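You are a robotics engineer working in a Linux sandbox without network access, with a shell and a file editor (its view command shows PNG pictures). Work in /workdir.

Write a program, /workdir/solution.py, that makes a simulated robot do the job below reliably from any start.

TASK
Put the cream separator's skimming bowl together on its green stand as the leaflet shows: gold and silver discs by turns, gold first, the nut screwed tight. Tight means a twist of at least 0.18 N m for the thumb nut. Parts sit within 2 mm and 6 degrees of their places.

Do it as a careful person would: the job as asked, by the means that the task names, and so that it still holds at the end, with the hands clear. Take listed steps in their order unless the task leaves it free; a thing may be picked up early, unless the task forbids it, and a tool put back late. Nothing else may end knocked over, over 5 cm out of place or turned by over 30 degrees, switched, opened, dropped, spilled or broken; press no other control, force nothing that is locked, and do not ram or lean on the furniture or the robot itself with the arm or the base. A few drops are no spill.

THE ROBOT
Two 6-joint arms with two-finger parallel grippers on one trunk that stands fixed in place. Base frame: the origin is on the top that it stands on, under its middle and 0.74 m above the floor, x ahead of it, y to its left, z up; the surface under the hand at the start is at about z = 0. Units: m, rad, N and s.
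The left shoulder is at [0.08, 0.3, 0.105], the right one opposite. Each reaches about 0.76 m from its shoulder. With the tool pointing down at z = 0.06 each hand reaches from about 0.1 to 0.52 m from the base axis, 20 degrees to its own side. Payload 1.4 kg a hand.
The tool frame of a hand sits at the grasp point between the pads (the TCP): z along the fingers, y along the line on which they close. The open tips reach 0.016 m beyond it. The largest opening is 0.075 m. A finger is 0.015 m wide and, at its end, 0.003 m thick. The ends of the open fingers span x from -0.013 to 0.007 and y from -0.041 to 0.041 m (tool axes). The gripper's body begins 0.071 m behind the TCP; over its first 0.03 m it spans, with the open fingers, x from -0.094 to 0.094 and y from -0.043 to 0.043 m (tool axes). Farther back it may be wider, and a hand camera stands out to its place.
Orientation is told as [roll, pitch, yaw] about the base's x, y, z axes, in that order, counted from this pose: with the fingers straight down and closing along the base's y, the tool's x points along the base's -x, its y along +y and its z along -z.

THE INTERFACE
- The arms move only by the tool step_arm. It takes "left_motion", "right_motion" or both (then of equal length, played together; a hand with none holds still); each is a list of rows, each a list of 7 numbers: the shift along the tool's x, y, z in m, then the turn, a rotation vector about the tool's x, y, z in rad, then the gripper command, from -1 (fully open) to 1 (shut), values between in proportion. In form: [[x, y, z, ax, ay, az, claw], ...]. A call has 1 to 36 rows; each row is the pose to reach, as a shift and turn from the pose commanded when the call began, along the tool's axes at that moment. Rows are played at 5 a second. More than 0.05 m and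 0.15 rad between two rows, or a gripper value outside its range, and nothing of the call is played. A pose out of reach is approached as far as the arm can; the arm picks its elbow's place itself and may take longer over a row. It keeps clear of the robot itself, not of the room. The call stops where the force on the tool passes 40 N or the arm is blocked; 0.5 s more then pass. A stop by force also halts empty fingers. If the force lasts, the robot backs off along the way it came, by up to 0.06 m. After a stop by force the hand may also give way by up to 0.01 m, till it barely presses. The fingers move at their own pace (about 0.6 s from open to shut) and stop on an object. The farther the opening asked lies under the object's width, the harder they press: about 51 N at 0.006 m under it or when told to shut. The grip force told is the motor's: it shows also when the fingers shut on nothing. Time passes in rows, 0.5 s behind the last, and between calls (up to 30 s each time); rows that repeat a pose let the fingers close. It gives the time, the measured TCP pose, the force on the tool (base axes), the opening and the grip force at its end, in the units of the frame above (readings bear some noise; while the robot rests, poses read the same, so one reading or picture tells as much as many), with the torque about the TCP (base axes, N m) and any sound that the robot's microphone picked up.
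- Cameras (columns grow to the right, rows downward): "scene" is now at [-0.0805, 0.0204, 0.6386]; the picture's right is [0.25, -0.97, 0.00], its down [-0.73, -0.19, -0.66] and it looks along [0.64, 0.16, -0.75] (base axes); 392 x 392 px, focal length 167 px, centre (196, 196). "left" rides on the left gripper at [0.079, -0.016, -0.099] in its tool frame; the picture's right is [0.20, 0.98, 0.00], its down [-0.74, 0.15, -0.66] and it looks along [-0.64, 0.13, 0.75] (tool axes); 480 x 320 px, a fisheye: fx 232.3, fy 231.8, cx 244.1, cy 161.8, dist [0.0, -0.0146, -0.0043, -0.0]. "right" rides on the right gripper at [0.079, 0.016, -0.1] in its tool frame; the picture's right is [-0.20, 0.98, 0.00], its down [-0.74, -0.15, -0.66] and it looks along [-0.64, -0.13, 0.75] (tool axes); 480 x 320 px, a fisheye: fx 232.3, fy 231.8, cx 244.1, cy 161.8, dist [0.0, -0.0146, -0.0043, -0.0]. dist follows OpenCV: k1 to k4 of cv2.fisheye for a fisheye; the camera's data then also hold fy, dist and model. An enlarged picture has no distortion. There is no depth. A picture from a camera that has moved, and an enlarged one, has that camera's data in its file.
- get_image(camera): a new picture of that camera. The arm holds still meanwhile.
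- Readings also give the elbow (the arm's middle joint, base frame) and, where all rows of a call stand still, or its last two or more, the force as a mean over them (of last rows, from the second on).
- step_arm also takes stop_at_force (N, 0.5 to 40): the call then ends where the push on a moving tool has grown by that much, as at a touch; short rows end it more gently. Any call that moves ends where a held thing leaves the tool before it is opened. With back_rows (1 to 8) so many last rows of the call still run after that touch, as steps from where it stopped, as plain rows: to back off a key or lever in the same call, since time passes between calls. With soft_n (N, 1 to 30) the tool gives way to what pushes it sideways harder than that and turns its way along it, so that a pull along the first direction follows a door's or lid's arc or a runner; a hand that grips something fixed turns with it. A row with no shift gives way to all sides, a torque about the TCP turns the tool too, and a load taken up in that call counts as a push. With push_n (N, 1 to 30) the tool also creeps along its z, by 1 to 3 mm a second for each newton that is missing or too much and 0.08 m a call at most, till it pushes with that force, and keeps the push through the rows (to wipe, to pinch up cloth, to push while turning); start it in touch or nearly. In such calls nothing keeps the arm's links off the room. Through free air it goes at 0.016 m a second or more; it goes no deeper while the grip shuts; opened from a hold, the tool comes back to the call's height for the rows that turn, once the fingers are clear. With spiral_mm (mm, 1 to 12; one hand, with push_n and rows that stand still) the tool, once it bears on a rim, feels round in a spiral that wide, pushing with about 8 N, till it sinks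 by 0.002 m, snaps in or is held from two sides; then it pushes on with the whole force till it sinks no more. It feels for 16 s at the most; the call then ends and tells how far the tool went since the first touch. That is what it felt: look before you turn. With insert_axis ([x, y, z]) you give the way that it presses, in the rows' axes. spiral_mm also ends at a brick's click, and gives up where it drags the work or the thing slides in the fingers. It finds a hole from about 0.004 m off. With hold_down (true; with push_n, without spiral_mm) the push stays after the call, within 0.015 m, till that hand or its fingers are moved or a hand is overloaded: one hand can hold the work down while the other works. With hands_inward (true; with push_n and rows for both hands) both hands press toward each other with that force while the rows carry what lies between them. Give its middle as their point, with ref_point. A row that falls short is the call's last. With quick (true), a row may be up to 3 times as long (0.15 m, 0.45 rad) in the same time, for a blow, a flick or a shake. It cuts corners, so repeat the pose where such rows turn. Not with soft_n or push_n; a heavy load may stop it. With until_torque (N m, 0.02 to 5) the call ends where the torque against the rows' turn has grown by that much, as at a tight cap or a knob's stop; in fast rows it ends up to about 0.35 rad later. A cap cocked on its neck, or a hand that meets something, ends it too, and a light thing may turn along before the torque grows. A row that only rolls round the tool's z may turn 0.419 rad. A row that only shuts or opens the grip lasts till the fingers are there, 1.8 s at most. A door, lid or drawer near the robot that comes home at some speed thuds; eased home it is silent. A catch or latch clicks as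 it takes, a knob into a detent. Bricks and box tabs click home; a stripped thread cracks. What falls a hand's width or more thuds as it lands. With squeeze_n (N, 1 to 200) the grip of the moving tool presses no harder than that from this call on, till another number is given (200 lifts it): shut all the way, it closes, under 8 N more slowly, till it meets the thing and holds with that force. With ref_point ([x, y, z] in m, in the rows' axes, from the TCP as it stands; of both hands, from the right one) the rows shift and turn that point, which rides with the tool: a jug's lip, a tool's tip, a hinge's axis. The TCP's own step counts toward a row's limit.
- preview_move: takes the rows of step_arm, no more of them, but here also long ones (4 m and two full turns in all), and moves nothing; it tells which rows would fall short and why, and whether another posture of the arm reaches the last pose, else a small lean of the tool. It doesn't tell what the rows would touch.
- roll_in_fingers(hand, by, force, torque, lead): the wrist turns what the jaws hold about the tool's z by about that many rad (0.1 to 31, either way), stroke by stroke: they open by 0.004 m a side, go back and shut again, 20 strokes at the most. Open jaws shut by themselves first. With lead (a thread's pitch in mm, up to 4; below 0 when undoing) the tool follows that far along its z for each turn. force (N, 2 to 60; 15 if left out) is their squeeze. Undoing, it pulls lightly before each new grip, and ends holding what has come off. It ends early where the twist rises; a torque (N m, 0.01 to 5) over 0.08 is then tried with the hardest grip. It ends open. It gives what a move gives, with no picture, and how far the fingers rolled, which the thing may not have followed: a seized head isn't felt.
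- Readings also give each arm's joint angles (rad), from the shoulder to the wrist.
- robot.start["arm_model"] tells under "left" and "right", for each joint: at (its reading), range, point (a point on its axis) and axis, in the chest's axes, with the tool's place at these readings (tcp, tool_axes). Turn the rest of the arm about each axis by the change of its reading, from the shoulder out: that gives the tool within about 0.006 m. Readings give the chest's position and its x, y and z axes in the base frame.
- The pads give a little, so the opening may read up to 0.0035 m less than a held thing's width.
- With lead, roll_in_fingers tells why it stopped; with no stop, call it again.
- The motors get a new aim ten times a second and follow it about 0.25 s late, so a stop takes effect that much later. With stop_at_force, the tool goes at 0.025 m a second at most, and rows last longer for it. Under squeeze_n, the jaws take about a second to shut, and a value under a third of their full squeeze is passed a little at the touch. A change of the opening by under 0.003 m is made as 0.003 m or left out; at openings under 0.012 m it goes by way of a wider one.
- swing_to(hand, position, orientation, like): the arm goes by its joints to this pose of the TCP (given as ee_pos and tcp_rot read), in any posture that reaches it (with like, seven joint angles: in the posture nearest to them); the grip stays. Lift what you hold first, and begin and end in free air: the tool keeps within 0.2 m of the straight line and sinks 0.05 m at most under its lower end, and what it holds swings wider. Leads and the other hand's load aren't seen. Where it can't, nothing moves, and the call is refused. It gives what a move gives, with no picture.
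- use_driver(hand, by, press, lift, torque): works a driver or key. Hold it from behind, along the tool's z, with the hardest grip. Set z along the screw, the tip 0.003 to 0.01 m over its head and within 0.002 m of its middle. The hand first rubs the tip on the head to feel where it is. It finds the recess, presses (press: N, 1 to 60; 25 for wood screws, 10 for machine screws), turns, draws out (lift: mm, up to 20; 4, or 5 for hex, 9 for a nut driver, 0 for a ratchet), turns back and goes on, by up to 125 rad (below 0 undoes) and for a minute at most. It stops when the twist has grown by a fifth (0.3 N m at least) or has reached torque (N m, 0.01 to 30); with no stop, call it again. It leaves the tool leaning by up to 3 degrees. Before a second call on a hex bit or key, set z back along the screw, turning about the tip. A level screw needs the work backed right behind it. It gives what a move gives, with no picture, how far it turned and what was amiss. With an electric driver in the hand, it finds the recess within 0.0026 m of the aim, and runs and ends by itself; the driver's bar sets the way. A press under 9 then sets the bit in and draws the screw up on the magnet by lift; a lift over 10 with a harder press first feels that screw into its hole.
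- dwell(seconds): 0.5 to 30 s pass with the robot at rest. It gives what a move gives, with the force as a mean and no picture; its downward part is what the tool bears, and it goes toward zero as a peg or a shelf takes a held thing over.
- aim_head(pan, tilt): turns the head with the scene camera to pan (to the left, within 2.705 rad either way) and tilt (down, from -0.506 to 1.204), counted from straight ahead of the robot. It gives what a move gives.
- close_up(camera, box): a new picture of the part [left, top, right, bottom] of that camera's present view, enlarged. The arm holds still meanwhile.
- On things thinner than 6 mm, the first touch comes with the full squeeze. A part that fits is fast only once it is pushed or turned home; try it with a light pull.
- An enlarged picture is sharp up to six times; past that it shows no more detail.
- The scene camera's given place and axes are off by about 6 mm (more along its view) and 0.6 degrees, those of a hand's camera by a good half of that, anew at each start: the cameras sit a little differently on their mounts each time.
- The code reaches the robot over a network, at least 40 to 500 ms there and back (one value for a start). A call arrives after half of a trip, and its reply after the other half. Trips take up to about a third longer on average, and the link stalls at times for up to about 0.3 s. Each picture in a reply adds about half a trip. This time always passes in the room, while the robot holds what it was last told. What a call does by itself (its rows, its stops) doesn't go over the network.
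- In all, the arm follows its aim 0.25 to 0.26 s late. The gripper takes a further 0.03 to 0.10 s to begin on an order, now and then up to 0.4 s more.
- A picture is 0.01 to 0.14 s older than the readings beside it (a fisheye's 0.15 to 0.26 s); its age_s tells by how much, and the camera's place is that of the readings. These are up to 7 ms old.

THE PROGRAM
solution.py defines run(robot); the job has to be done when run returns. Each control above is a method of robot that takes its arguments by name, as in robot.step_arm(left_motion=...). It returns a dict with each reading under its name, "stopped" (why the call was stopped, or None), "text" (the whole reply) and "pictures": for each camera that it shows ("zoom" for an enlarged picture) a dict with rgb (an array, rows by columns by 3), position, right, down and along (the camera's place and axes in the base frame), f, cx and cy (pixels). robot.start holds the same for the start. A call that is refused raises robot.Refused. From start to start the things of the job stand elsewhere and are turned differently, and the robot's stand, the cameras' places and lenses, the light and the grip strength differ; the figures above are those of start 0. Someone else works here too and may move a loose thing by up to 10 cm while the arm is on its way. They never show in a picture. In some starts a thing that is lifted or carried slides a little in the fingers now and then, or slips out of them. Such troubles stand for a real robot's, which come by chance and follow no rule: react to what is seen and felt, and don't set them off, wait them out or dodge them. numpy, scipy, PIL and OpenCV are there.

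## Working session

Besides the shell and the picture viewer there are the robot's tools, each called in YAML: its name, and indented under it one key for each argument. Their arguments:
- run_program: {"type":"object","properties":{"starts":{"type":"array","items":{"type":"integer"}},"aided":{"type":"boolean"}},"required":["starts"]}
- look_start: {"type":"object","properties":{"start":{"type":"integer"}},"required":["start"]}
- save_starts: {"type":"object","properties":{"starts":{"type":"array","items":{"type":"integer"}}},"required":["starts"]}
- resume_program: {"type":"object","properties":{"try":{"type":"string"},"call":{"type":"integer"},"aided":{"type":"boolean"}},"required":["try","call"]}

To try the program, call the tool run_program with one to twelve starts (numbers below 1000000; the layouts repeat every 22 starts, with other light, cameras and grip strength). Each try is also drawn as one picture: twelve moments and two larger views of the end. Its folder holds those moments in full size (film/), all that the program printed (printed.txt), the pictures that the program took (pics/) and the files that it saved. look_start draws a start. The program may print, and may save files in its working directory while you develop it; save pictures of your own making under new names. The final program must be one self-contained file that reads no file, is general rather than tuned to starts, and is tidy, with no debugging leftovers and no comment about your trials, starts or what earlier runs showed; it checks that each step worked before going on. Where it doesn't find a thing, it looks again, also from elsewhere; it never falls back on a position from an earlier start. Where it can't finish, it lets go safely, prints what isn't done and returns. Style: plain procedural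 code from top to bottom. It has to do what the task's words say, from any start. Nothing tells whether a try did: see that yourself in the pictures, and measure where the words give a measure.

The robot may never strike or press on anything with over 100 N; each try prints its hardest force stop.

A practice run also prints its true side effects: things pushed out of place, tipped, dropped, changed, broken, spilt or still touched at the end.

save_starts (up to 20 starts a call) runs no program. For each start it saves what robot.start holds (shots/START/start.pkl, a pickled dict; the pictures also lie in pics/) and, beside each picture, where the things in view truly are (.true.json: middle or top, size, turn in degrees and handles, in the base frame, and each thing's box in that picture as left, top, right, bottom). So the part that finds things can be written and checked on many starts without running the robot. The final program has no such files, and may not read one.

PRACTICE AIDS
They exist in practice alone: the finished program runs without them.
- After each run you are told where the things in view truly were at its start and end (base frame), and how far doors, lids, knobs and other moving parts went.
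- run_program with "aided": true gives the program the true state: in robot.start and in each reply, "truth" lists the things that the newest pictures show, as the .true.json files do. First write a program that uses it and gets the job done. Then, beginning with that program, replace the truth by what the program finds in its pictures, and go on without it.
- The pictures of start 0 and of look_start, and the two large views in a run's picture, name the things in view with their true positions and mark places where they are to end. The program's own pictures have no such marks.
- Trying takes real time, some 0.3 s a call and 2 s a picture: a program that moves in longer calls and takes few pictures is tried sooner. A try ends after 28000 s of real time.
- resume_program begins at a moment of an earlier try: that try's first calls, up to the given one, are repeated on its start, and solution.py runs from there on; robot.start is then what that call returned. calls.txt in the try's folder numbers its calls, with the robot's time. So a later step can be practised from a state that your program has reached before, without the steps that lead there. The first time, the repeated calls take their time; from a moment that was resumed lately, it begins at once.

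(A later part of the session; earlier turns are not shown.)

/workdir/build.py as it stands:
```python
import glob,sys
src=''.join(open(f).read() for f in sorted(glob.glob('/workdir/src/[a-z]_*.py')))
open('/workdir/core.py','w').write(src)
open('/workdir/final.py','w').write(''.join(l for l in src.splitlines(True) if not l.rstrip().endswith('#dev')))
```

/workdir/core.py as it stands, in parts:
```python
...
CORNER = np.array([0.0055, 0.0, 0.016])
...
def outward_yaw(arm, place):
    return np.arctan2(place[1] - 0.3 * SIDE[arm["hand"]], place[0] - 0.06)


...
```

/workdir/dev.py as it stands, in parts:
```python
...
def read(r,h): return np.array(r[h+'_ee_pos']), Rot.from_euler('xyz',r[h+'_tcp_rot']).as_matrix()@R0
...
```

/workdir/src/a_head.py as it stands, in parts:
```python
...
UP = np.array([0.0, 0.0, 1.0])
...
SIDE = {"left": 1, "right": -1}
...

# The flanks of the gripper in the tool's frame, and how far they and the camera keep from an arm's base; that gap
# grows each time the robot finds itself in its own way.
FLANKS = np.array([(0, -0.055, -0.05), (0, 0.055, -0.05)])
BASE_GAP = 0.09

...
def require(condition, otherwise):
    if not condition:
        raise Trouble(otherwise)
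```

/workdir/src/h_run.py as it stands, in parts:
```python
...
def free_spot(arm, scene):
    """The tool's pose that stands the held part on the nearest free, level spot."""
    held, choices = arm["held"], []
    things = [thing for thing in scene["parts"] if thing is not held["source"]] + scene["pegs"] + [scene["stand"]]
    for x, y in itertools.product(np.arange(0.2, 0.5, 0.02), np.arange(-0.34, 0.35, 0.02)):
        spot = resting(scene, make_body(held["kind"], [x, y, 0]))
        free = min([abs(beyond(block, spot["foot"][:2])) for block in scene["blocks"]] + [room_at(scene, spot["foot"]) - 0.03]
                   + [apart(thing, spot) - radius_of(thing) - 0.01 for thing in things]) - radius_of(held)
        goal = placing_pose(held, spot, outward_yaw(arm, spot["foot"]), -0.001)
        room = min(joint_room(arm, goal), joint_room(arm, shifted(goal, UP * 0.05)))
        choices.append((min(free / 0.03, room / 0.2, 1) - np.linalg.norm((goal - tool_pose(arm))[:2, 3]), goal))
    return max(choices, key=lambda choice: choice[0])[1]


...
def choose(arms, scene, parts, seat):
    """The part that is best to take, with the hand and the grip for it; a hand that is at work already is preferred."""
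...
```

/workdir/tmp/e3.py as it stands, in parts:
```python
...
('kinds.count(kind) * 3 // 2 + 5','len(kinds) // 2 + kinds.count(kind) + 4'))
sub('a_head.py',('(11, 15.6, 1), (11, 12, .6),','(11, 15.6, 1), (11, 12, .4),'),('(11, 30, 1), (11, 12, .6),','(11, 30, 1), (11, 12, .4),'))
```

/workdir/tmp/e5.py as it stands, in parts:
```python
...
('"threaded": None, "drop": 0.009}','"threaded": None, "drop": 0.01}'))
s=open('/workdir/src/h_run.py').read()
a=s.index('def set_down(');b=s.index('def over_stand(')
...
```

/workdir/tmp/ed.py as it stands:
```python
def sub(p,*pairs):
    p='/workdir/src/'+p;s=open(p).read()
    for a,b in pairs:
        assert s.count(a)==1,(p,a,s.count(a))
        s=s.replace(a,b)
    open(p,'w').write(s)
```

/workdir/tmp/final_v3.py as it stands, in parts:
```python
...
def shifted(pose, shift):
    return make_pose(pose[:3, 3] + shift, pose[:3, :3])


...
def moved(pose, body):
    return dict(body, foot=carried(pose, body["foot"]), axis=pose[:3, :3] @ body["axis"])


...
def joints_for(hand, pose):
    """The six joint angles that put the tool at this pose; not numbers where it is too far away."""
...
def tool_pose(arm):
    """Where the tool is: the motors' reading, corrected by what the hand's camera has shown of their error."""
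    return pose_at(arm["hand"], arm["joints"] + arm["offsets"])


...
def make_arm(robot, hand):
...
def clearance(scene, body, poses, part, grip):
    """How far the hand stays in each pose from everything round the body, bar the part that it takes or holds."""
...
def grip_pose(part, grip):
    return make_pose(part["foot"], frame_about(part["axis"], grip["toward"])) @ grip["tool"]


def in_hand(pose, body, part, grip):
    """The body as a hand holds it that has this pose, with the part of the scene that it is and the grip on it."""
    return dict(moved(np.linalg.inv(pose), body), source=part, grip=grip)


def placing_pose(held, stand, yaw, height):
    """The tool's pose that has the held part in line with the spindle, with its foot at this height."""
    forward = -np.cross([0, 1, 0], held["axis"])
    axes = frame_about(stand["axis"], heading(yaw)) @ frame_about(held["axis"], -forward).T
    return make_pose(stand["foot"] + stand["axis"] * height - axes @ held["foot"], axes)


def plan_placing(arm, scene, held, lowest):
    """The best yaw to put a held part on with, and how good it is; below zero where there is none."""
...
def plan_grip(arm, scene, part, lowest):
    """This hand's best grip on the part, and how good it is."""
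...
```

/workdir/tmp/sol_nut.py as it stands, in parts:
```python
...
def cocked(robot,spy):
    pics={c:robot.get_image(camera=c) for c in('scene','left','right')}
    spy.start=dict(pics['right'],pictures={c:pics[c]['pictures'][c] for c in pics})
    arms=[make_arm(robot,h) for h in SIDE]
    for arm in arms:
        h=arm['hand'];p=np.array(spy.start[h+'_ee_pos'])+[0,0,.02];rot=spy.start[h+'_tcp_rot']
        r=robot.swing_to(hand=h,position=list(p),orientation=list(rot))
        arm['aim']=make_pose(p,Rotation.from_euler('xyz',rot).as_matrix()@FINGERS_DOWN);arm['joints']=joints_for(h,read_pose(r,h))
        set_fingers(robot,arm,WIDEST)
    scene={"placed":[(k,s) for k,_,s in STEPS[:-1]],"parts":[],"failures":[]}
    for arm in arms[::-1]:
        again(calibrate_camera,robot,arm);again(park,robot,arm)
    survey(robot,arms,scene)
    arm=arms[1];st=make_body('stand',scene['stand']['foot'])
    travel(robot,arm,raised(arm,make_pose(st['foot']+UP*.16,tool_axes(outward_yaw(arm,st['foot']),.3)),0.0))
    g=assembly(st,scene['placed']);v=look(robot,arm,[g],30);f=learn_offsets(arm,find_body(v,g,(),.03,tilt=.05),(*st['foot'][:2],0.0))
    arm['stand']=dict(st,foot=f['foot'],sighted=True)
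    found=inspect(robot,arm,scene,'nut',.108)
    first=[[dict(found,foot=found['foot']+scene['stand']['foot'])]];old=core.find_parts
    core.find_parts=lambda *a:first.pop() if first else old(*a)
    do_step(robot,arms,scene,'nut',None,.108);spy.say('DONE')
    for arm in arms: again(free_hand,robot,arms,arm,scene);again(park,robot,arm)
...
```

View /workdir/runs/038_start29/film.png

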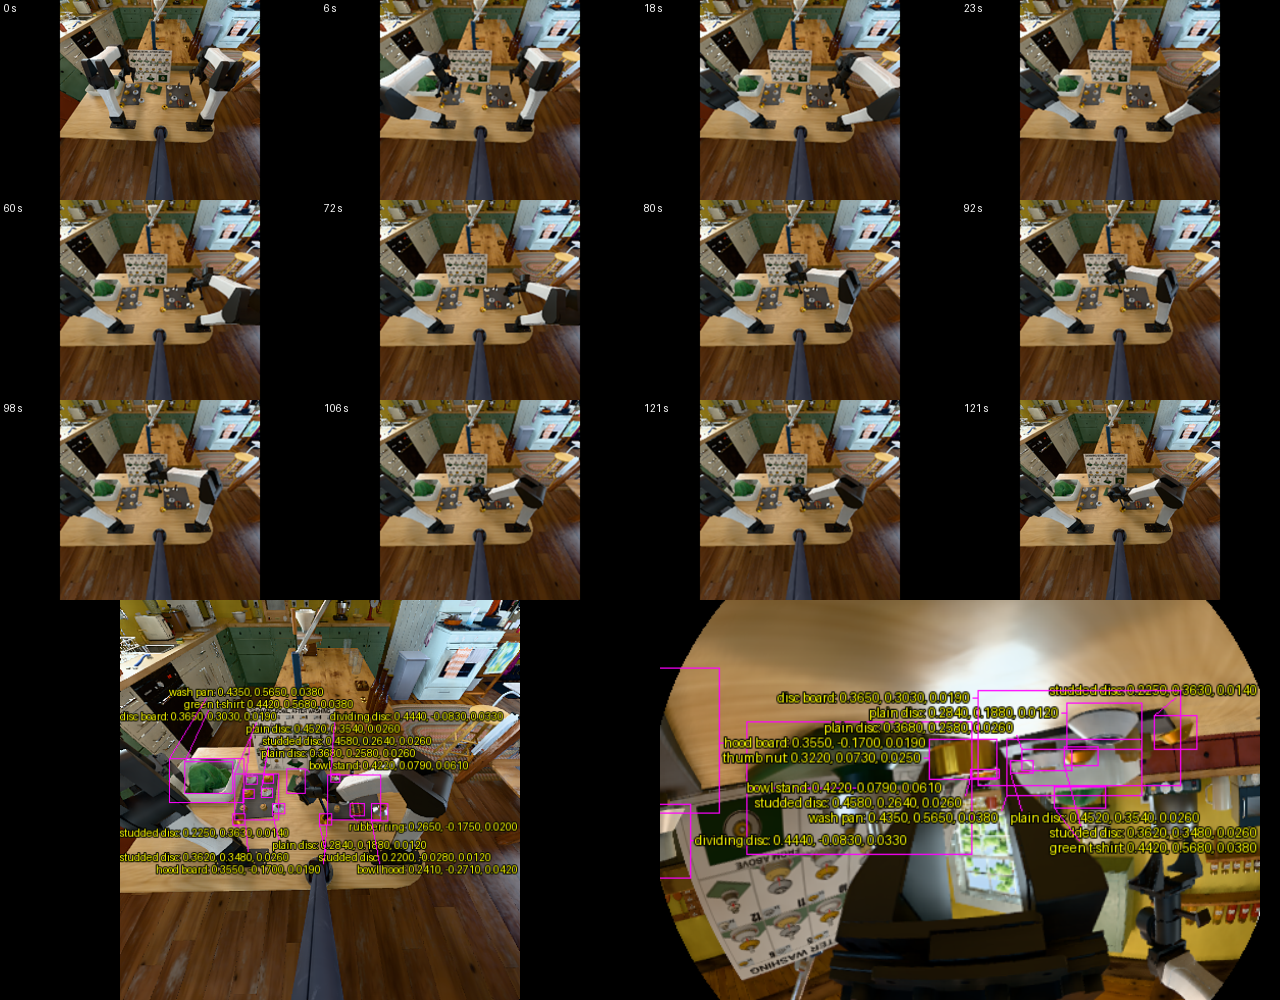

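```bash
cd /workdir && cp tmp/final_v3.py solution.py && python - <<'E'
import sys
sys.path.insert(0,'tmp')
from ed import sub
sub('a_head.py',
('''# The flanks of the gripper in the tool's frame, and how far they and the camera keep from an arm's base; that gap
# grows each time the robot finds itself in its own way.
FLANKS = np.array([(0, -0.055, -0.05), (0, 0.055, -0.05)])
''','''# The flanks and the back of the gripper in the tool's frame, and how far they and the camera keep from an arm's base;
# that gap grows each time the robot finds itself in its own way.
FLANKS = np.array([(0, -0.055, -0.05), (0, 0.055, -0.05), (-0.094, 0, -0.085)])
'''))
sub('h_run.py',
('''    """The tool's pose that stands the held part on the nearest free, level spot."""
''','''    """The tool's pose that stands the held part on the nearest free, level spot with room for the hand."""
'''),
('''        choices.append((min(free / 0.03, room / 0.2, 1) - np.linalg.norm((goal - tool_pose(arm))[:2, 3]), goal))
''','''        if free > 0 and room > 0:
            clear = clearance(scene, spot, [shifted(goal, UP * 0.005)], held["source"], held["grip"])[0]
            choices.append((min(free / 0.03, room / 0.2, clear / 0.015, 1) - np.linalg.norm((goal - tool_pose(arm))[:2, 3]), goal))
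    require(choices, f"there is no room to put the {held['kind']} down")
'''))
E
python build.py; python tmp/lint.py; cat tmp/kin.py | head -50
cat > tmp/n6.py <<'E'
import sys; sys.path.insert(0,'/workdir')
from devtools import *
core.trace=lambda *a,**k:0
np.set_printoptions(precision=1,suppress=True,linewidth=160)
class R: pass
r=R();r.start=pickle.load(open('/workdir/shots/0/start.pkl','rb'));arms=[make_arm(r,h) for h in SIDE]
SC=pickle.load(open('tmp/scenes4.pkl','rb'))
for s in range(110,132):
    S=dict(SC[s],placed=[],failures=[]);o=[]
    for kind,seat in(('ring',.036),('disc',.05),('hood',.041),('nut',.108)):
      for arm in arms:
        arm['stand']=S['stand'];part=[p for p in S['parts'] if p['kind']==kind][0]
        g,m=plan_grip(arm,S,part,seat)
        if g is None or m<0 or (kind!='ring' and arm is not choose(arms,S,[part],seat)[0]): continue
        arm['held']=in_hand(grip_pose(part,g),part,part,g);yaw,_=plan_placing(arm,S,arm['held'],seat)
        arm['joints']=joints_for(arm['hand'],placing_pose(arm['held'],S['stand'],yaw,.135))
        t=time.time();goal=free_spot(arm,S);sp=moved(goal,arm['held'])
        o.append(f"{kind[0]}{arm['hand'][0].upper()} {sp['foot'][:2]*100} c{clearance(S,sp,[shifted(goal,UP*.005)],part,g)[0]*1e3:.0f} t{time.time()-t:.0f}")
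    print(s,' | '.join(o),flush=True)
E
python tmp/n6.py
```

```text
unused {'run'}
lines 1560 longest 141 []
# kinematic dry run of all steps on the surveyed scenes; checks rows against limits, tight body model and obstacles
import sys;sys.path.insert(0,'/workdir')
from devtools import *
from multiprocessing import Pool
import copy
np.set_printoptions(suppress=True,precision=3,linewidth=160)
core.trace=lambda *a,**k:0
SC=pickle.load(open('/workdir/tmp/scenes4.pkl','rb')); START=pickle.load(open('/workdir/shots/0/start.pkl','rb'))
class R: start=START
LOG=[]
def play(robot,arm,path,**o):
    LOG.append((arm['hand'],np.array(path),arm['opening'],arm['held'] and dict(arm['held']))); arm['aim']=pose_at(arm['hand'],path[-1]); arm['joints']=path[-1]-arm['lag']; return False
def sight(robot,arm,scene,part,guess,reach): arm['sightings'].append(0); return guess
def shut(robot,arm,sq): arm['width'],arm['force'],arm['opening']=arm['held']['grip']['width']-.001,20,arm['held']['grip']['width']
def lineup(robot,arm,*a): arm['stand']['sighted']=True
core.play_rows,core.sight_part,core.shut,core.line_up=play,sight,shut,lineup
def body_gap(h,j):
    T=pose_at(h,j); x,y,z=carried(T,np.array([(0.079,-0.016*SIDE[h],-0.099),(0,.055,-.05),(0,-.055,-.05)])).T
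    x,y=x-.06,abs(abs(y)-.3)
    return min(np.linalg.norm([x,y,np.maximum(0,z-.11)],axis=0).min(),np.linalg.norm([x,np.maximum(0,y-.06),z],axis=0).min())
def one(arms,S,parts,kind,seat):
    arm,p,g=core.choose(arms,S,parts,seat)
    if g is None: return p,f'{kind} NO GRIP at {p["foot"]}',[]
    core.park(None,arms[arm is arms[0]]); LOG.clear()
    try:
        core.take(None,arm,S,p,g); n=len(LOG)
        if kind=='nut': core.bring(None,arm,S,seat)
        else: core.put_on(None,arm,S,seat)
        core.let_go(None,arm)
    except Trouble as t: return p,f'{kind} TROUBLE {t} at {p["foot"]}',[]
    J=np.vstack([l[1] for l in LOG]); h=arm['hand']
    gap=min(body_gap(h,j) for j in J); clip=np.minimum(J-LOWEST,HIGHEST-J).min()
    cl=[]
    for _,path,op,held in LOG:
        T=[pose_at(h,j-USUAL_LAG) for j in path]; T=[t for t in T if np.linalg.norm(t[:3,3]-grip_pose(p,g)[:3,3])>0.02 and np.linalg.norm(t[:2,3]-S['stand']['foot'][:2])>0.045]
        for t in T: cl.append(clearance(S,{'foot':t[:3,3]},[t],p,dict(g,opening=max(op,.02)))[0])
    note=f"{kind[:4]}:{h[0]} at {p['foot'][:2]} gap {gap:.3f} lim {clip:.3f} clear {min(cl)*1e3:.0f}" if gap<0.1 or clip<0.011 or min(cl)<0.004 else ''
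    return p,note,[(h,J)] if gap<0.125 else []
def job(s):
    arms=[make_arm(R,h) for h in SIDE]; S=copy.copy(SC[s]); S['failures']=[]; o=[]; near=[]
    for a in arms: a['stand']=dict(S['stand'],sighted=False); core.park(None,a)
    for kind,metal,seat in STEPS:
        p,note,J=one(arms,S,alike(S['parts'],kind,metal),kind,seat); S['parts']=[q for q in S['parts'] if q is not p]
        o+=[note]*bool(note); near+=J
    return f"{s} ({s%22}) "+' | '.join(o),near
if __name__=='__main__':
    with Pool(2) as p: r=p.map(job,range(110,132),1)
    print('\n'.join(x[0] for x in r)); pickle.dump([j for x in r for j in x[1]],open('/workdir/tmp/near.pkl','wb')); print(sum(len(x[1]) for x in r))
110 rL [32. 10.] c15 t1 | rR [28. 14.] c16 t1 | dL [34. 10.] c6 t1 | hR [30. 16.] c25 t1 | nL [32. 14.] c24 t1
111 rL [22.  6.] c12 t0 | rR [26.  8.] c10 t0 | dL [26.  4.] c7 t0 | hR [24.  6.] c34 t1 | nL [26.  8.] c22 t1
112 rL [30. -2.] c16 t1 | rR [26. 10.] c16 t1 | dL [32.  4.] c-7 t1 | hR [28.  6.] c38 t1 | nR [30.  6.] c24 t1
113 rL [30.  8.] c16 t1 | rR [24. 10.] c16 t1 | dL [32.  6.] c6 t1 | hR [30.  8.] c18 t1 | nR [30. 12.] c20 t1
114 rL [20.  0.] c16 t1 | rR [24. 10.] c16 t1 | dL [30. 10.] c-7 t1 | hR [24. 10.] c27 t1 | nR [28. 12.] c24 t1
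115 rL [24.  0.] c16 t1 | rR [26. 10.] c16 t1 | dL [30. -4.] c6 t1 | hR [26. 10.] c29 t1 | nR [30. -4.] c24 t1
116 rL [ 44. -20.] c7 t0 | rR [ 44. -20.] c8 t0 | hR [ 44. -28.] c32 t0 | nR [ 44. -20.] c14 t1
117 rL [28.  8.] c16 t0 | rR [22.  8.] c16 t1 | dL [32. 10.] c6 t1 | hL [28.  8.] c44 t1 | nL [30.  8.] c24 t1
118 rL [26.  4.] c16 t0 | rR [22.  2.] c15 t1 | dL [30.  8.] c6 t1 | hR [26.  4.] c28 t1 | nR [30. 10.] c21 t1
119 rL [28. 10.] c16 t1 | rR [28.  8.] c16 t1 | dR [32.  6.] c15 t1 | hR [32.  6.] c31 t1 | nR [34.  6.] c20 t1
120 rL [24.  6.] c16 t1 | rR [30.  8.] c16 t1 | dL [34. 10.] c-7 t1 | hR [30.  8.] c27 t1 | nL [30.  4.] c19 t1
121 rL [28.  0.] c16 t1 | rR [28.  2.] c16 t1 | dL [32.  4.] c-7 t1 | hR [28.  2.] c32 t1 | nR [30.  2.] c22 t1
122 rL [26.  8.] c16 t0 | rR [20.  6.] c16 t1 | dL [26.  6.] c15 t1 | hR [26.  8.] c27 t1 | nR [28.  8.] c21 t1
123 rL [26.  4.] c16 t1 | rR [26.  4.] c16 t1 | dL [32.  0.] c-7 t1 | hR [26.  4.] c44 t1 | nR [30.  0.] c24 t1
124 rL [26.  0.] c16 t1 | rR [30.  8.] c16 t1 | hR [30.  8.] c29 t1 | nL [30.  4.] c19 t1
125 rL [26.  4.] c16 t1 | rR [24. 10.] c15 t1 | dL [30.  4.] c-7 t1 | hR [26.  4.] c37 t1 | nR [28.  4.] c22 t1
126 rL [28. 12.] c16 t1 | rR [24. 14.] c15 t1 | dL [30.  8.] c15 t1 | hR [28. 10.] c42 t1 | nL [30.  8.] c24 t1
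127 rL [28. 10.] c16 t1 | rR [22.  6.] c16 t1 | dL [32.  6.] c15 t1 | hR [32. 10.] c37 t1 | nL [32. 10.] c15 t1
128 rL [26.  8.] c16 t1 | rR [28.  6.] c16 t0 | dL [30.  6.] c-7 t1 | hR [28.  6.] c34 t1 | nR [30.  6.] c15 t1
129 rL [26. -2.] c16 t0 | rR [26. -2.] c16 t1 | dL [36. 10.] c-7 t1 | hR [26. -2.] c36 t1 | nR [30. 10.] c24 t1
130 rL [26.  6.] c16 t1 | rR [26.  6.] c16 t1 | dL [28.  6.] c6 t1 | hR [26.  6.] c35 t1 | nR [28.  6.] c22 t1
131 rL [22.  4.] c16 t1 | rR [26.  4.] c16 t1 | dL [28.  6.] c15 t1 | hR [26.  4.] c39 t1 | nR [40. 12.] c21 t1
```

```bash
cd /workdir && python - <<'E'
import sys
sys.path.insert(0,'tmp')
from ed import sub
sub('h_run.py',
('''        goal = placing_pose(held, spot, outward_yaw(arm, spot["foot"]), -0.001)
''','''        goal = placing_pose(held, spot, outward_yaw(arm, spot["foot"]), max(0.0, (CORNER - held["foot"]) @ -held["axis"]) - 0.001)
'''))
E
python build.py; python tmp/lint.py; python tmp/n6.py | cut -c1-150 | head -8; time python tmp/kin.py
```

```text
unused {'run'}
lines 1560 longest 141 []
110 rL [32. 10.] c15 t1 | rR [28. 14.] c16 t1 | dL [32. 14.] c15 t1 | hR [30. 16.] c25 t1 | nL [32. 14.] c24 t1
111 rL [22.  6.] c12 t0 | rR [26.  8.] c10 t0 | dL [24.  6.] c16 t0 | hR [24.  6.] c34 t0 | nL [26.  8.] c22 t1
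112 rL [30. -2.] c16 t1 | rR [26. 10.] c16 t1 | dL [30.  0.] c15 t1 | hR [28.  6.] c38 t1 | nR [30.  6.] c24 t1
113 rL [30.  8.] c16 t1 | rR [24. 10.] c16 t1 | dL [30.  6.] c15 t1 | hR [30.  8.] c18 t1 | nR [30. 12.] c20 t1
114 rL [20.  0.] c16 t1 | rR [24. 10.] c16 t0 | dL [24. 10.] c15 t1 | hR [24. 10.] c27 t1 | nR [28. 12.] c24 t1
115 rL [24.  0.] c16 t0 | rR [26. 10.] c16 t1 | dL [26. -2.] c15 t1 | hR [26. 10.] c29 t1 | nR [30. -4.] c24 t1
116 rL [ 44. -20.] c7 t0 | rR [ 44. -20.] c8 t0 | hR [ 44. -28.] c32 t0 | nR [ 44. -20.] c14 t1
117 rL [28.  8.] c16 t1 | rR [22.  8.] c16 t1 | dL [30.  8.] c15 t1 | hL [28.  8.] c44 t0 | nL [30.  8.] c24 t1
110 (0) 
111 (1) disc:l at [0.462 0.307] gap 0.285 lim 0.074 clear 0
112 (2) 
113 (3) 
114 (4) 
115 (5) 
116 (6) disc:r at [ 0.23  -0.094] gap 0.177 lim 0.290 clear -5 | divi:l at [ 0.397 -0.115] gap 0.247 lim 0.256 clear 1
117 (7) disc:l at [0.219 0.353] gap 0.099 lim 0.052 clear 11
118 (8) 
119 (9) 
120 (10) 
121 (11) 
122 (12) 
123 (13) disc:l at [0.491 0.292] gap 0.312 lim 0.415 clear 4
124 (14) 
125 (15) disc:l at [0.529 0.306] gap 0.294 lim 0.104 clear -1
126 (16) 
127 (17) 
128 (18) 
129 (19) 
130 (20) 
131 (21) 
33
real	3m35.774s
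user	6m50.337s
sys	0m15.185s
```

```bash
cd /workdir && python - <<'E'
import sys
sys.path.insert(0,'tmp')
from ed import sub
sub('h_run.py',
('''outward_yaw(arm, spot["foot"]), max(0.0, (CORNER - held["foot"]) @ -held["axis"]) - 0.001)
''','''outward_yaw(arm, spot["foot"]), tips_under - 0.001)
'''),
('''    held, choices = arm["held"], []
''','''    held, choices = arm["held"], []
    tips_under = max(0.0, (held["foot"] - CORNER) @ held["axis"])
'''))
E
python build.py; python tmp/lint.py; cp tmp/sol_nut.py solution.py
```

```text
unused {'run'}
lines 1561 longest 141 []
```

resume_program:
  try: "037_start56"
  call: 274
  aided: true

```text
start 56: the program ran to its end; ended at 509 s after 3 calls; force stops 0; side effects: none; picture: runs/039_start56/film.png
truly, at the start (base frame, m): bowl stand middle [0.392, 0.014, 0.061], turned -23.0 degrees; rubber ring middle [0.287, -0.214, 0.02], turned -90.0 degrees; distributor middle [0.382, -0.214, 0.037], turned -90.0 degrees; studded disc middle [0.243, 0.332, 0.014], turned -5.0 degrees; plain disc middle [0.371, 0.215, 0.026], turned -50.0 degrees; studded disc middle [0.461, 0.215, 0.026], turned -10.0 degrees; plain disc middle [0.281, 0.214, 0.026], turned 30.0 degrees; studded disc middle [0.229, -0.035, 0.008], turned -115.0 degrees; plain disc middle [0.5, 0.311, 0.016], turned -63.0 degrees; studded disc middle [0.371, 0.305, 0.026], turned 150.0 degrees; plain disc middle [0.377, -0.124, 0.026], turned -170.0 degrees; dividing disc middle [0.467, -0.124, 0.033], turned -90.0 degrees; bowl hood middle [0.495, -0.234, 0.042], turned 140.0 degrees; thumb nut middle [0.329, -0.286, 0.015], turned -147.0 degrees; disc board middle [0.371, 0.26, 0.019], turned -90.0 degrees; hood board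 middle [0.377, -0.21, 0.019], turned -90.0 degrees
truly, at the end (base frame, m): bowl stand middle [0.392, 0.015, 0.061], turned -23.0 degrees; rubber ring middle [0.393, 0.015, 0.039], turned -65.0 degrees; bowl hood middle [0.393, 0.015, 0.075], turned 175.0 degrees; thumb nut middle [0.391, 0.019, 0.123], turned -57.0 degrees; bowl leaflet middle [0.618, 0.04, 0.133], turned -90.0 degrees; hood board middle [0.377, -0.21, 0.019], turned -90.0 degrees; green t-shirt middle [0.442, 0.518, 0.038], its own corners (two of the hem, then the upper outer ends) [[0.372, 0.519, 0.006], [0.429, 0.518, 0.005], [0.469, 0.424, 0.005], [0.382, 0.6, 0.009]], the middle of its top edge [0.534, 0.512, 0.006], 21% lying open; disc board middle [0.372, 0.26, 0.019], turned -90.0 degrees; wash pan middle [0.435, 0.515, 0.038], turned -90.0 degrees
```

```bash
cd /workdir; cat runs/039_start56/log.txt | cut -c1-220 | tail -30; diff -q solution.py tmp/sol_nut.py
```

```text
[1 508.7] TEXT taken
[2 508.7] TEXT taken
[3 508.7] TEXT taken
[3 508.7] Traceback (most recent call last):
  File "solution.py", line 54, in run
    try: (cocked if robot.start['clock']>100 else fresh)(spy,spy)
         ~~~~~~~~~~~~~~~~~~~~~~~~~~~~~~~~~~~~~~~~~~~~~~~^^^^^^^^^
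  File "solution.py", line 7, in cocked
    arms=[make_arm(robot,h) for h in SIDE]
          ~~~~~~~~^^^^^^^^^
  File "/workdir/core.py", line 222, in make_arm
    pose, picture = read_pose(robot.start, hand), robot.start["pictures"][hand]
                    ~~~~~~~~~^^^^^^^^^^^^^^^^^^^
  File "/workdir/core.py", line 214, in read_pose
    return make_pose(reply[hand + "_ee_pos"], Rotation.from_euler("xyz", reply[hand + "_tcp_rot"]).as_matrix() @ FINGERS_DOWN)
                     ~~~~~^^^^^^^^^^^^^^^^^^
KeyError: 'left_ee_pos'

[3 508.7] cpu 0.0
```

```bash
cd /workdir && python - <<'E'
p='tmp/sol_nut.py';s=open(p).read()
s=s.replace("""    pics={c:robot.get_image(camera=c) for c in('scene','left','right')}
    spy.start=dict(pics['right'],pictures=""","""    rest=robot.dwell(seconds=1)
    pics={c:robot.get_image(camera=c) for c in('scene','left','right')}
    spy.start=dict(rest,pictures=""")
s=s.replace("position=list(p),orientation=list(rot)","position=[float(x) for x in p],orientation=[float(x) for x in rot]")
open(p,'w').write(s)
E
cp tmp/sol_nut.py solution.py; sed -n 4,14p solution.py
```

```text
def cocked(robot,spy):
    rest=robot.dwell(seconds=1)
    pics={c:robot.get_image(camera=c) for c in('scene','left','right')}
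    spy.start=dict(rest,pictures={c:pics[c]['pictures'][c] for c in pics})
    arms=[make_arm(robot,h) for h in SIDE]
    for arm in arms:
        h=arm['hand'];p=np.array(spy.start[h+'_ee_pos'])+[0,0,.02];rot=spy.start[h+'_tcp_rot']
        r=robot.swing_to(hand=h,position=[float(x) for x in p],orientation=[float(x) for x in rot])
        arm['aim']=make_pose(p,Rotation.from_euler('xyz',rot).as_matrix()@FINGERS_DOWN);arm['joints']=joints_for(h,read_pose(r,h))
        set_fingers(robot,arm,WIDEST)
    scene={"placed":[(k,s) for k,_,s in STEPS[:-1]],"parts":[],"failures":[]}
```

resume_program:
  try: "037_start56"
  call: 274
  aided: true

```text
start 56: the program ran to its end; ended at 726 s after 103 calls; force stops 0; side effects: none; picture: runs/040_start56/film.png
truly, at the start (base frame, m): bowl stand middle [0.392, 0.014, 0.061], turned -23.0 degrees; rubber ring middle [0.287, -0.214, 0.02], turned -90.0 degrees; distributor middle [0.382, -0.214, 0.037], turned -90.0 degrees; studded disc middle [0.243, 0.332, 0.014], turned -5.0 degrees; plain disc middle [0.371, 0.215, 0.026], turned -50.0 degrees; studded disc middle [0.461, 0.215, 0.026], turned -10.0 degrees; plain disc middle [0.281, 0.214, 0.026], turned 30.0 degrees; studded disc middle [0.229, -0.035, 0.008], turned -115.0 degrees; plain disc middle [0.5, 0.311, 0.016], turned -63.0 degrees; studded disc middle [0.371, 0.305, 0.026], turned 150.0 degrees; plain disc middle [0.377, -0.124, 0.026], turned -170.0 degrees; dividing disc middle [0.467, -0.124, 0.033], turned -90.0 degrees; bowl hood middle [0.495, -0.234, 0.042], turned 140.0 degrees; thumb nut middle [0.329, -0.286, 0.015], turned -147.0 degrees; disc board middle [0.371, 0.26, 0.019], turned -90.0 degrees; hood board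 middle [0.377, -0.21, 0.019], turned -90.0 degrees
truly, at the end (base frame, m): bowl stand middle [0.392, 0.015, 0.061], turned -23.0 degrees; rubber ring middle [0.393, 0.015, 0.038], turned -66.0 degrees; bowl hood middle [0.393, 0.015, 0.074], turned 172.0 degrees; thumb nut middle [0.392, 0.015, 0.115], turned -73.0 degrees; green t-shirt middle [0.442, 0.518, 0.038], its own corners (two of the hem, then the upper outer ends) [[0.372, 0.519, 0.006], [0.429, 0.518, 0.005], [0.469, 0.424, 0.005], [0.382, 0.6, 0.009]], the middle of its top edge [0.534, 0.512, 0.006], 21% lying open; wash pan middle [0.435, 0.515, 0.038], turned -90.0 degrees; disc board middle [0.372, 0.26, 0.019], turned -90.0 degrees; hood board middle [0.377, -0.21, 0.019], turned -90.0 degrees
```

```bash
cd /workdir && python build.py && python tmp/lint.py; cp final.py solution.py; cp final.py tmp/final_v4.py; wc -l solution.py; cat runs/040_start56/log.txt | tail -40; ls runs | tail
```

```text
unused {'run'}
lines 1561 longest 141 []
1561 solution.py
[43 591.2] line up L w29.0 g19 F [-0.6, 0.2, 1.4] lag [ 2.  -1.   0.1] miss [  1.2  -0.5 130.3] tilt [0.2 0.4] foot [ 3.3 -0.4 20.7]
[45 593.2] v12 both L nut 0.88 stand 0.71 d [-0.   1.   0.6] ax [ 0.4 -0.1]
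[45 593.2] line up L w29.0 g19 F [1.3, -1.6, 0.3] lag [ 3.5 -3.2  3.1] miss [ -2.1   1.  125.1] tilt [-0.2 -0.6] foot [ 3.2 -0.2 20.6]
[47 595.0] v13 both L nut 0.88 stand 0.69 d [-0.6  0.5 -0.9] ax [ 0.3 -0.2]
[47 595.0] line up L w29.0 g19 F [2.4, -2.5, 1.3] lag [ 3.3 -3.1  1.8] miss [ -0.5   0.5 129.2] tilt [0.  0.1] foot [ 3.2 -0.2 20.6]
[49 596.9] v14 on stand L nut 0.87 stand 0.70 foot [-0.5 -0.7  0.3] tilt [-0.6 -0.1] metal None
[52 604.9] stroke L w29.0 g13 F [-6.1, 1.6, -1.4] lag [ 3.5 -0.1  0.2] height 117.4 yaw -105.7 nut ([0.117, 0.132], 124.0, 0.06, 0.05)
[54 610.9] stroke L w28.7 g13 F [-7.5, 3.0, 0.9] lag [ 3.4 -1.6  1.1] height 116.7 yaw -105.9 nut ([0.117, 0.131], 0.0, 0.1, 0.04)
[56 617.0] stroke L w29.0 g19 F [-6.6, 1.5, -2.2] lag [ 3.3 -1.2  0.3] height 116.1 yaw -106.0 nut ([0.116, 0.13], -127.0, 0.08, -0.01)
[57 617.0] v15 on stand L nut 0.91 stand 0.79 foot [-0.4  0.1  0.3] tilt [-0.1 -0. ] metal None
[59 624.5] stroke L w29.4 g19 F [-8.9, 1.1, -1.3] lag [ 3.3 -0.2  1.8] height 115.8 yaw -106.1 nut ([0.116, 0.13], 104.0, 0.05, 0.01)
[61 630.3] stroke L w29.0 g14 F [-8.0, 3.2, -0.3] lag [ 3.5 -0.7  2.1] height 115.2 yaw -105.7 nut ([0.115, 0.129], -26.0, 0.09, 0.0)
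[63 636.5] stroke L w28.7 g13 F [-8.4, 3.3, -1.9] lag [ 3.  -2.7  1.4] height 114.6 yaw -105.7 nut ([0.114, 0.128], -150.0, 0.06, 0.01)
[65 642.7] stroke L w29.0 g18 F [-7.0, 3.4, 0.1] lag [ 3.7 -0.6 -0. ] height 113.9 yaw -105.7 nut ([0.114, 0.128], 83.0, 0.09, 0.03)
[67 648.9] stroke L w29.4 g16 F [-5.1, 1.0, -1.3] lag [ 3.6 -0.8  0.7] height 113.3 yaw -105.8 nut ([0.113, 0.127], -46.0, 0.08, 0.0)
[68 648.9] v16 on stand L nut 0.90 stand 0.78 foot [-0.3  0.1  0. ] tilt [-0.3  0. ] metal None
[70 655.3] stroke L w28.7 g14 F [-8.6, 3.1, -2.3] lag [ 3.5 -1.   0. ] height 112.7 yaw -105.8 nut ([0.113, 0.127], -176.0, 0.04, 0.02)
[72 661.9] stroke L w28.7 g13 F [-7.1, 2.7, -0.1] lag [ 3.5 -0.7 -0.1] height 112.1 yaw -105.7 nut ([0.112, 0.126], 60.0, 0.07, 0.01)
[74 668.5] stroke L w29.0 g19 F [-7.4, 1.7, 0.4] lag [ 3.  -2.4  0.9] height 111.4 yaw -105.9 nut ([0.111, 0.125], -67.0, 0.08, 0.05)
[76 674.4] stroke L w29.4 g20 F [-8.6, 3.3, -3.7] lag [ 3.2 -1.5 -0.2] height 110.8 yaw -105.9 nut ([0.111, 0.125], 164.0, 0.07, -0.01)
[78 680.2] stroke L w28.7 g12 F [-8.1, 2.5, 0.1] lag [ 3.7 -0.2  0.1] height 110.2 yaw -105.8 nut ([0.11, 0.124], 34.0, 0.07, 0.02)
[79 680.2] v17 on stand L nut 0.90 stand 0.77 foot [-0.3  0.1  0. ] tilt [-0.2  0. ] metal None
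[81 687.2] stroke L w28.7 g12 F [-8.5, 3.2, 0.2] lag [ 3.5 -0.5 -0.1] height 109.6 yaw -106.2 nut ([0.109, 0.123], -90.0, 0.08, 0.03)
[83 693.7] stroke L w29.0 g19 F [-9.0, 1.6, -2.2] lag [ 3.3 -2.   1.3] height 108.9 yaw -105.9 nut ([0.109, 0.123], 144.0, 0.12, 0.0)
[85 699.5] stroke L w29.4 g19 F [-5.2, 0.8, -0.7] lag [ 3.5 -1.1  0.2] height 108.3 yaw -105.8 nut ([0.108, 0.122], 15.0, 0.08, 0.0)
[87 705.3] stroke L w29.0 g21 F [2.0, -1.5, 4.4] lag [ 3.8 -0.9 -1.1] height 108.0 yaw -105.5 nut ([0.108, 0.122], -67.0, 0.14, 0.04)
[88 705.3] v18 on stand L nut 0.90 stand 0.74 foot [-0.3  0.   0. ] tilt [-0.3 -0.2] metal None
[90 709.4] shut L w28.0 g50 F [-0.7, 1.4, -0.1] lag [-1.1 -0.6 -2.2]
[91 710.4] tighten L w28.0 g50 F [1.5, -4.0, 5.8] lag [-1.2 -0.5 -1.8] aim -25.6 yaw -23.8 nut ([0.108, 0.122], -67.0, 0.43, 0.03)
[92 711.4] tighten L w28.0 g50 F [1.0, -2.1, 5.0] lag [-1.1 -0.3 -1.7] aim -26.8 yaw -24.8 nut ([0.108, 0.122], -68.0, 0.45, 0.03)
[93 712.4] tighten L w28.0 g50 F [-3.9, 2.9, -0.5] lag [-1.1  0.1 -1.8] aim -27.9 yaw -25.5 nut ([0.108, 0.122], -69.0, 0.47, 0.04)
[94 713.4] tighten L w28.0 g50 F [-2.9, -0.3, 1.9] lag [-1.5 -0.4 -1.5] aim -28.8 yaw -26.6 nut ([0.108, 0.122], -70.0, 0.5, 0.04)
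[95 714.4] tighten L w28.0 g50 F [0.5, -2.1, 4.5] lag [-0.3  0.8 -1.7] aim -29.3 yaw -27.1 nut ([0.108, 0.122], -70.0, 0.4, 0.01)
[96 715.3] tighten L w28.0 g50 F [3.3, -4.0, 5.5] lag [-0.   1.  -1.9] aim -30.9 yaw -28.5 nut ([0.108, 0.122], -71.0, 0.41, 0.02)
[97 716.3] tighten L w28.0 g50 F [0.1, -1.2, 2.1] lag [-0.2  1.  -1.9] aim -32.3 yaw -29.5 nut ([0.108, 0.122], -72.0, 0.5, 0.04)
[98 717.3] tighten L w28.3 g50 F [-2.6, 0.8, 0.6] lag [-0.4  0.8 -2. ] aim -32.9 yaw -29.9 nut ([0.108, 0.122], -73.0, 0.55, 0.02)
[99 718.3] tighten L w28.3 g50 F [-1.0, -2.2, -0.1] lag [-0.8  0.3 -1.9] aim -33.4 yaw -30.7 nut ([0.108, 0.122], -73.0, 0.52, 0.0)
[102 720.6] v19 on stand L nut 0.77 stand 0.70 foot [-0.3 -0.6 -0.3] tilt [ 0.  -0.1] metal None
[102 720.6] DONE
[103 726.0] cpu 34.9
037_start49
037_start52
037_start56
037_start94
038_start23
038_start29
038_start56
038_start58
039_start56
040_start56
```

```bash
cd /workdir && cp tmp/scenes4.pkl tmp/scenes4.bak.pkl; cat tmp/sv4.py; timeout 550 python tmp/sv4.py 110 115 120 125
```

```text
import sys;sys.path.insert(0,'/workdir')
from devtools import *
from multiprocessing import Pool
core.trace=lambda *a,**k:0
P={int(d.split('start')[1]):d for d in sorted(glob.glob('/workdir/runs/02[56]_start*'))}
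OLD=pickle.load(open('/workdir/tmp/panos.pkl','rb'))
class R: pass
def entry(s): return pickle.load(open(P[s]+'/log.pkl','rb'))['views'][0] if s in P else pickle.load(open('/workdir/runs/024_start57/log.pkl','rb'))['views'][[e['tag'] for e in pickle.load(open('/workdir/runs/024_start57/log.pkl','rb'))['views']].index('parts')] if s==57 else OLD[s]
def job(s):
    cv2.setNumThreads(1)
    e=entry(s);v=review(e)
    r=R();r.start=pickle.load(open('/workdir/shots/0/start.pkl','rb'));arms=[make_arm(r,h) for h in SIDE]
    core.park=lambda *a:0;core.head_view=lambda *x:v
    S={'placed':[],'failures':[],'parts':[]};t=time.time();survey(r,arms,S)
    T=[o for o in {(o['name'],tuple(o['centre'])):o for o in (e['truth'] if s in P else truth_of(s%22))}.values() if o['name'] in KIND]
    d0=S['stand']['foot'][:2]-[o for o in T if o['name']=='bowl stand'][0]['centre'][:2]
    o=[f'== {s} ({s%22}) t{time.time()-t:.0f} n{len(S["parts"])} stand {np.round(d0*1e3)} wall {len(S["walls"])} '+' '.join(f"{(p['metal'] or p['kind'])[:3]}{p['score']*100:.0f}" for p in S['parts'][-4:])]
    for b in S['parts']:
        q=min(T,key=lambda q:np.linalg.norm(middle_of(b)[:2]-d0-q['centre'][:2]));d=(middle_of(b)-q['centre']-[*d0,0])*1e3
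        bad=KIND[q['name']]!=b['kind'] or {'plain disc':'silver','studded disc':'gold'}.get(q['name'])!=b['metal']
        if bad or abs(d[2])>2.5 or abs(np.degrees(tilt_of(b))-q['tilt'])>4 or np.linalg.norm(d)>15: o.append(f"   {'BAD' if bad else ''} {b['kind']} {b['score']:.2f} d{np.round(d)} tilt {q['tilt']}/{np.degrees(tilt_of(b)):.0f}")
    S.pop('first view')
    return '\n'.join(o),S
if __name__=='__main__':
    ids=[int(a) for a in sys.argv[1:]] or list(P)+[57]+list(OLD)
    with Pool(2) as p: Rr=p.map(job,ids,1)
    print('\n'.join(r[0] for r in Rr))
    if len(sys.argv)==1: pickle.dump(dict(zip(ids,[r[1] for r in Rr])),open('/workdir/tmp/scenes4.pkl','wb'))
== 110 (0) t41 n13 stand [-9.  9.] wall 1 gol73 gol72 dis72 sil71
== 115 (5) t39 n13 stand [ 5. -3.] wall 1 sil71 hoo70 gol69 dis68
== 120 (10) t40 n13 stand [ 1. -4.] wall 1 hoo74 gol73 gol72 dis71
== 125 (15) t41 n13 stand [5. 4.] wall 1 gol67 dis66 sil64 sil62
```

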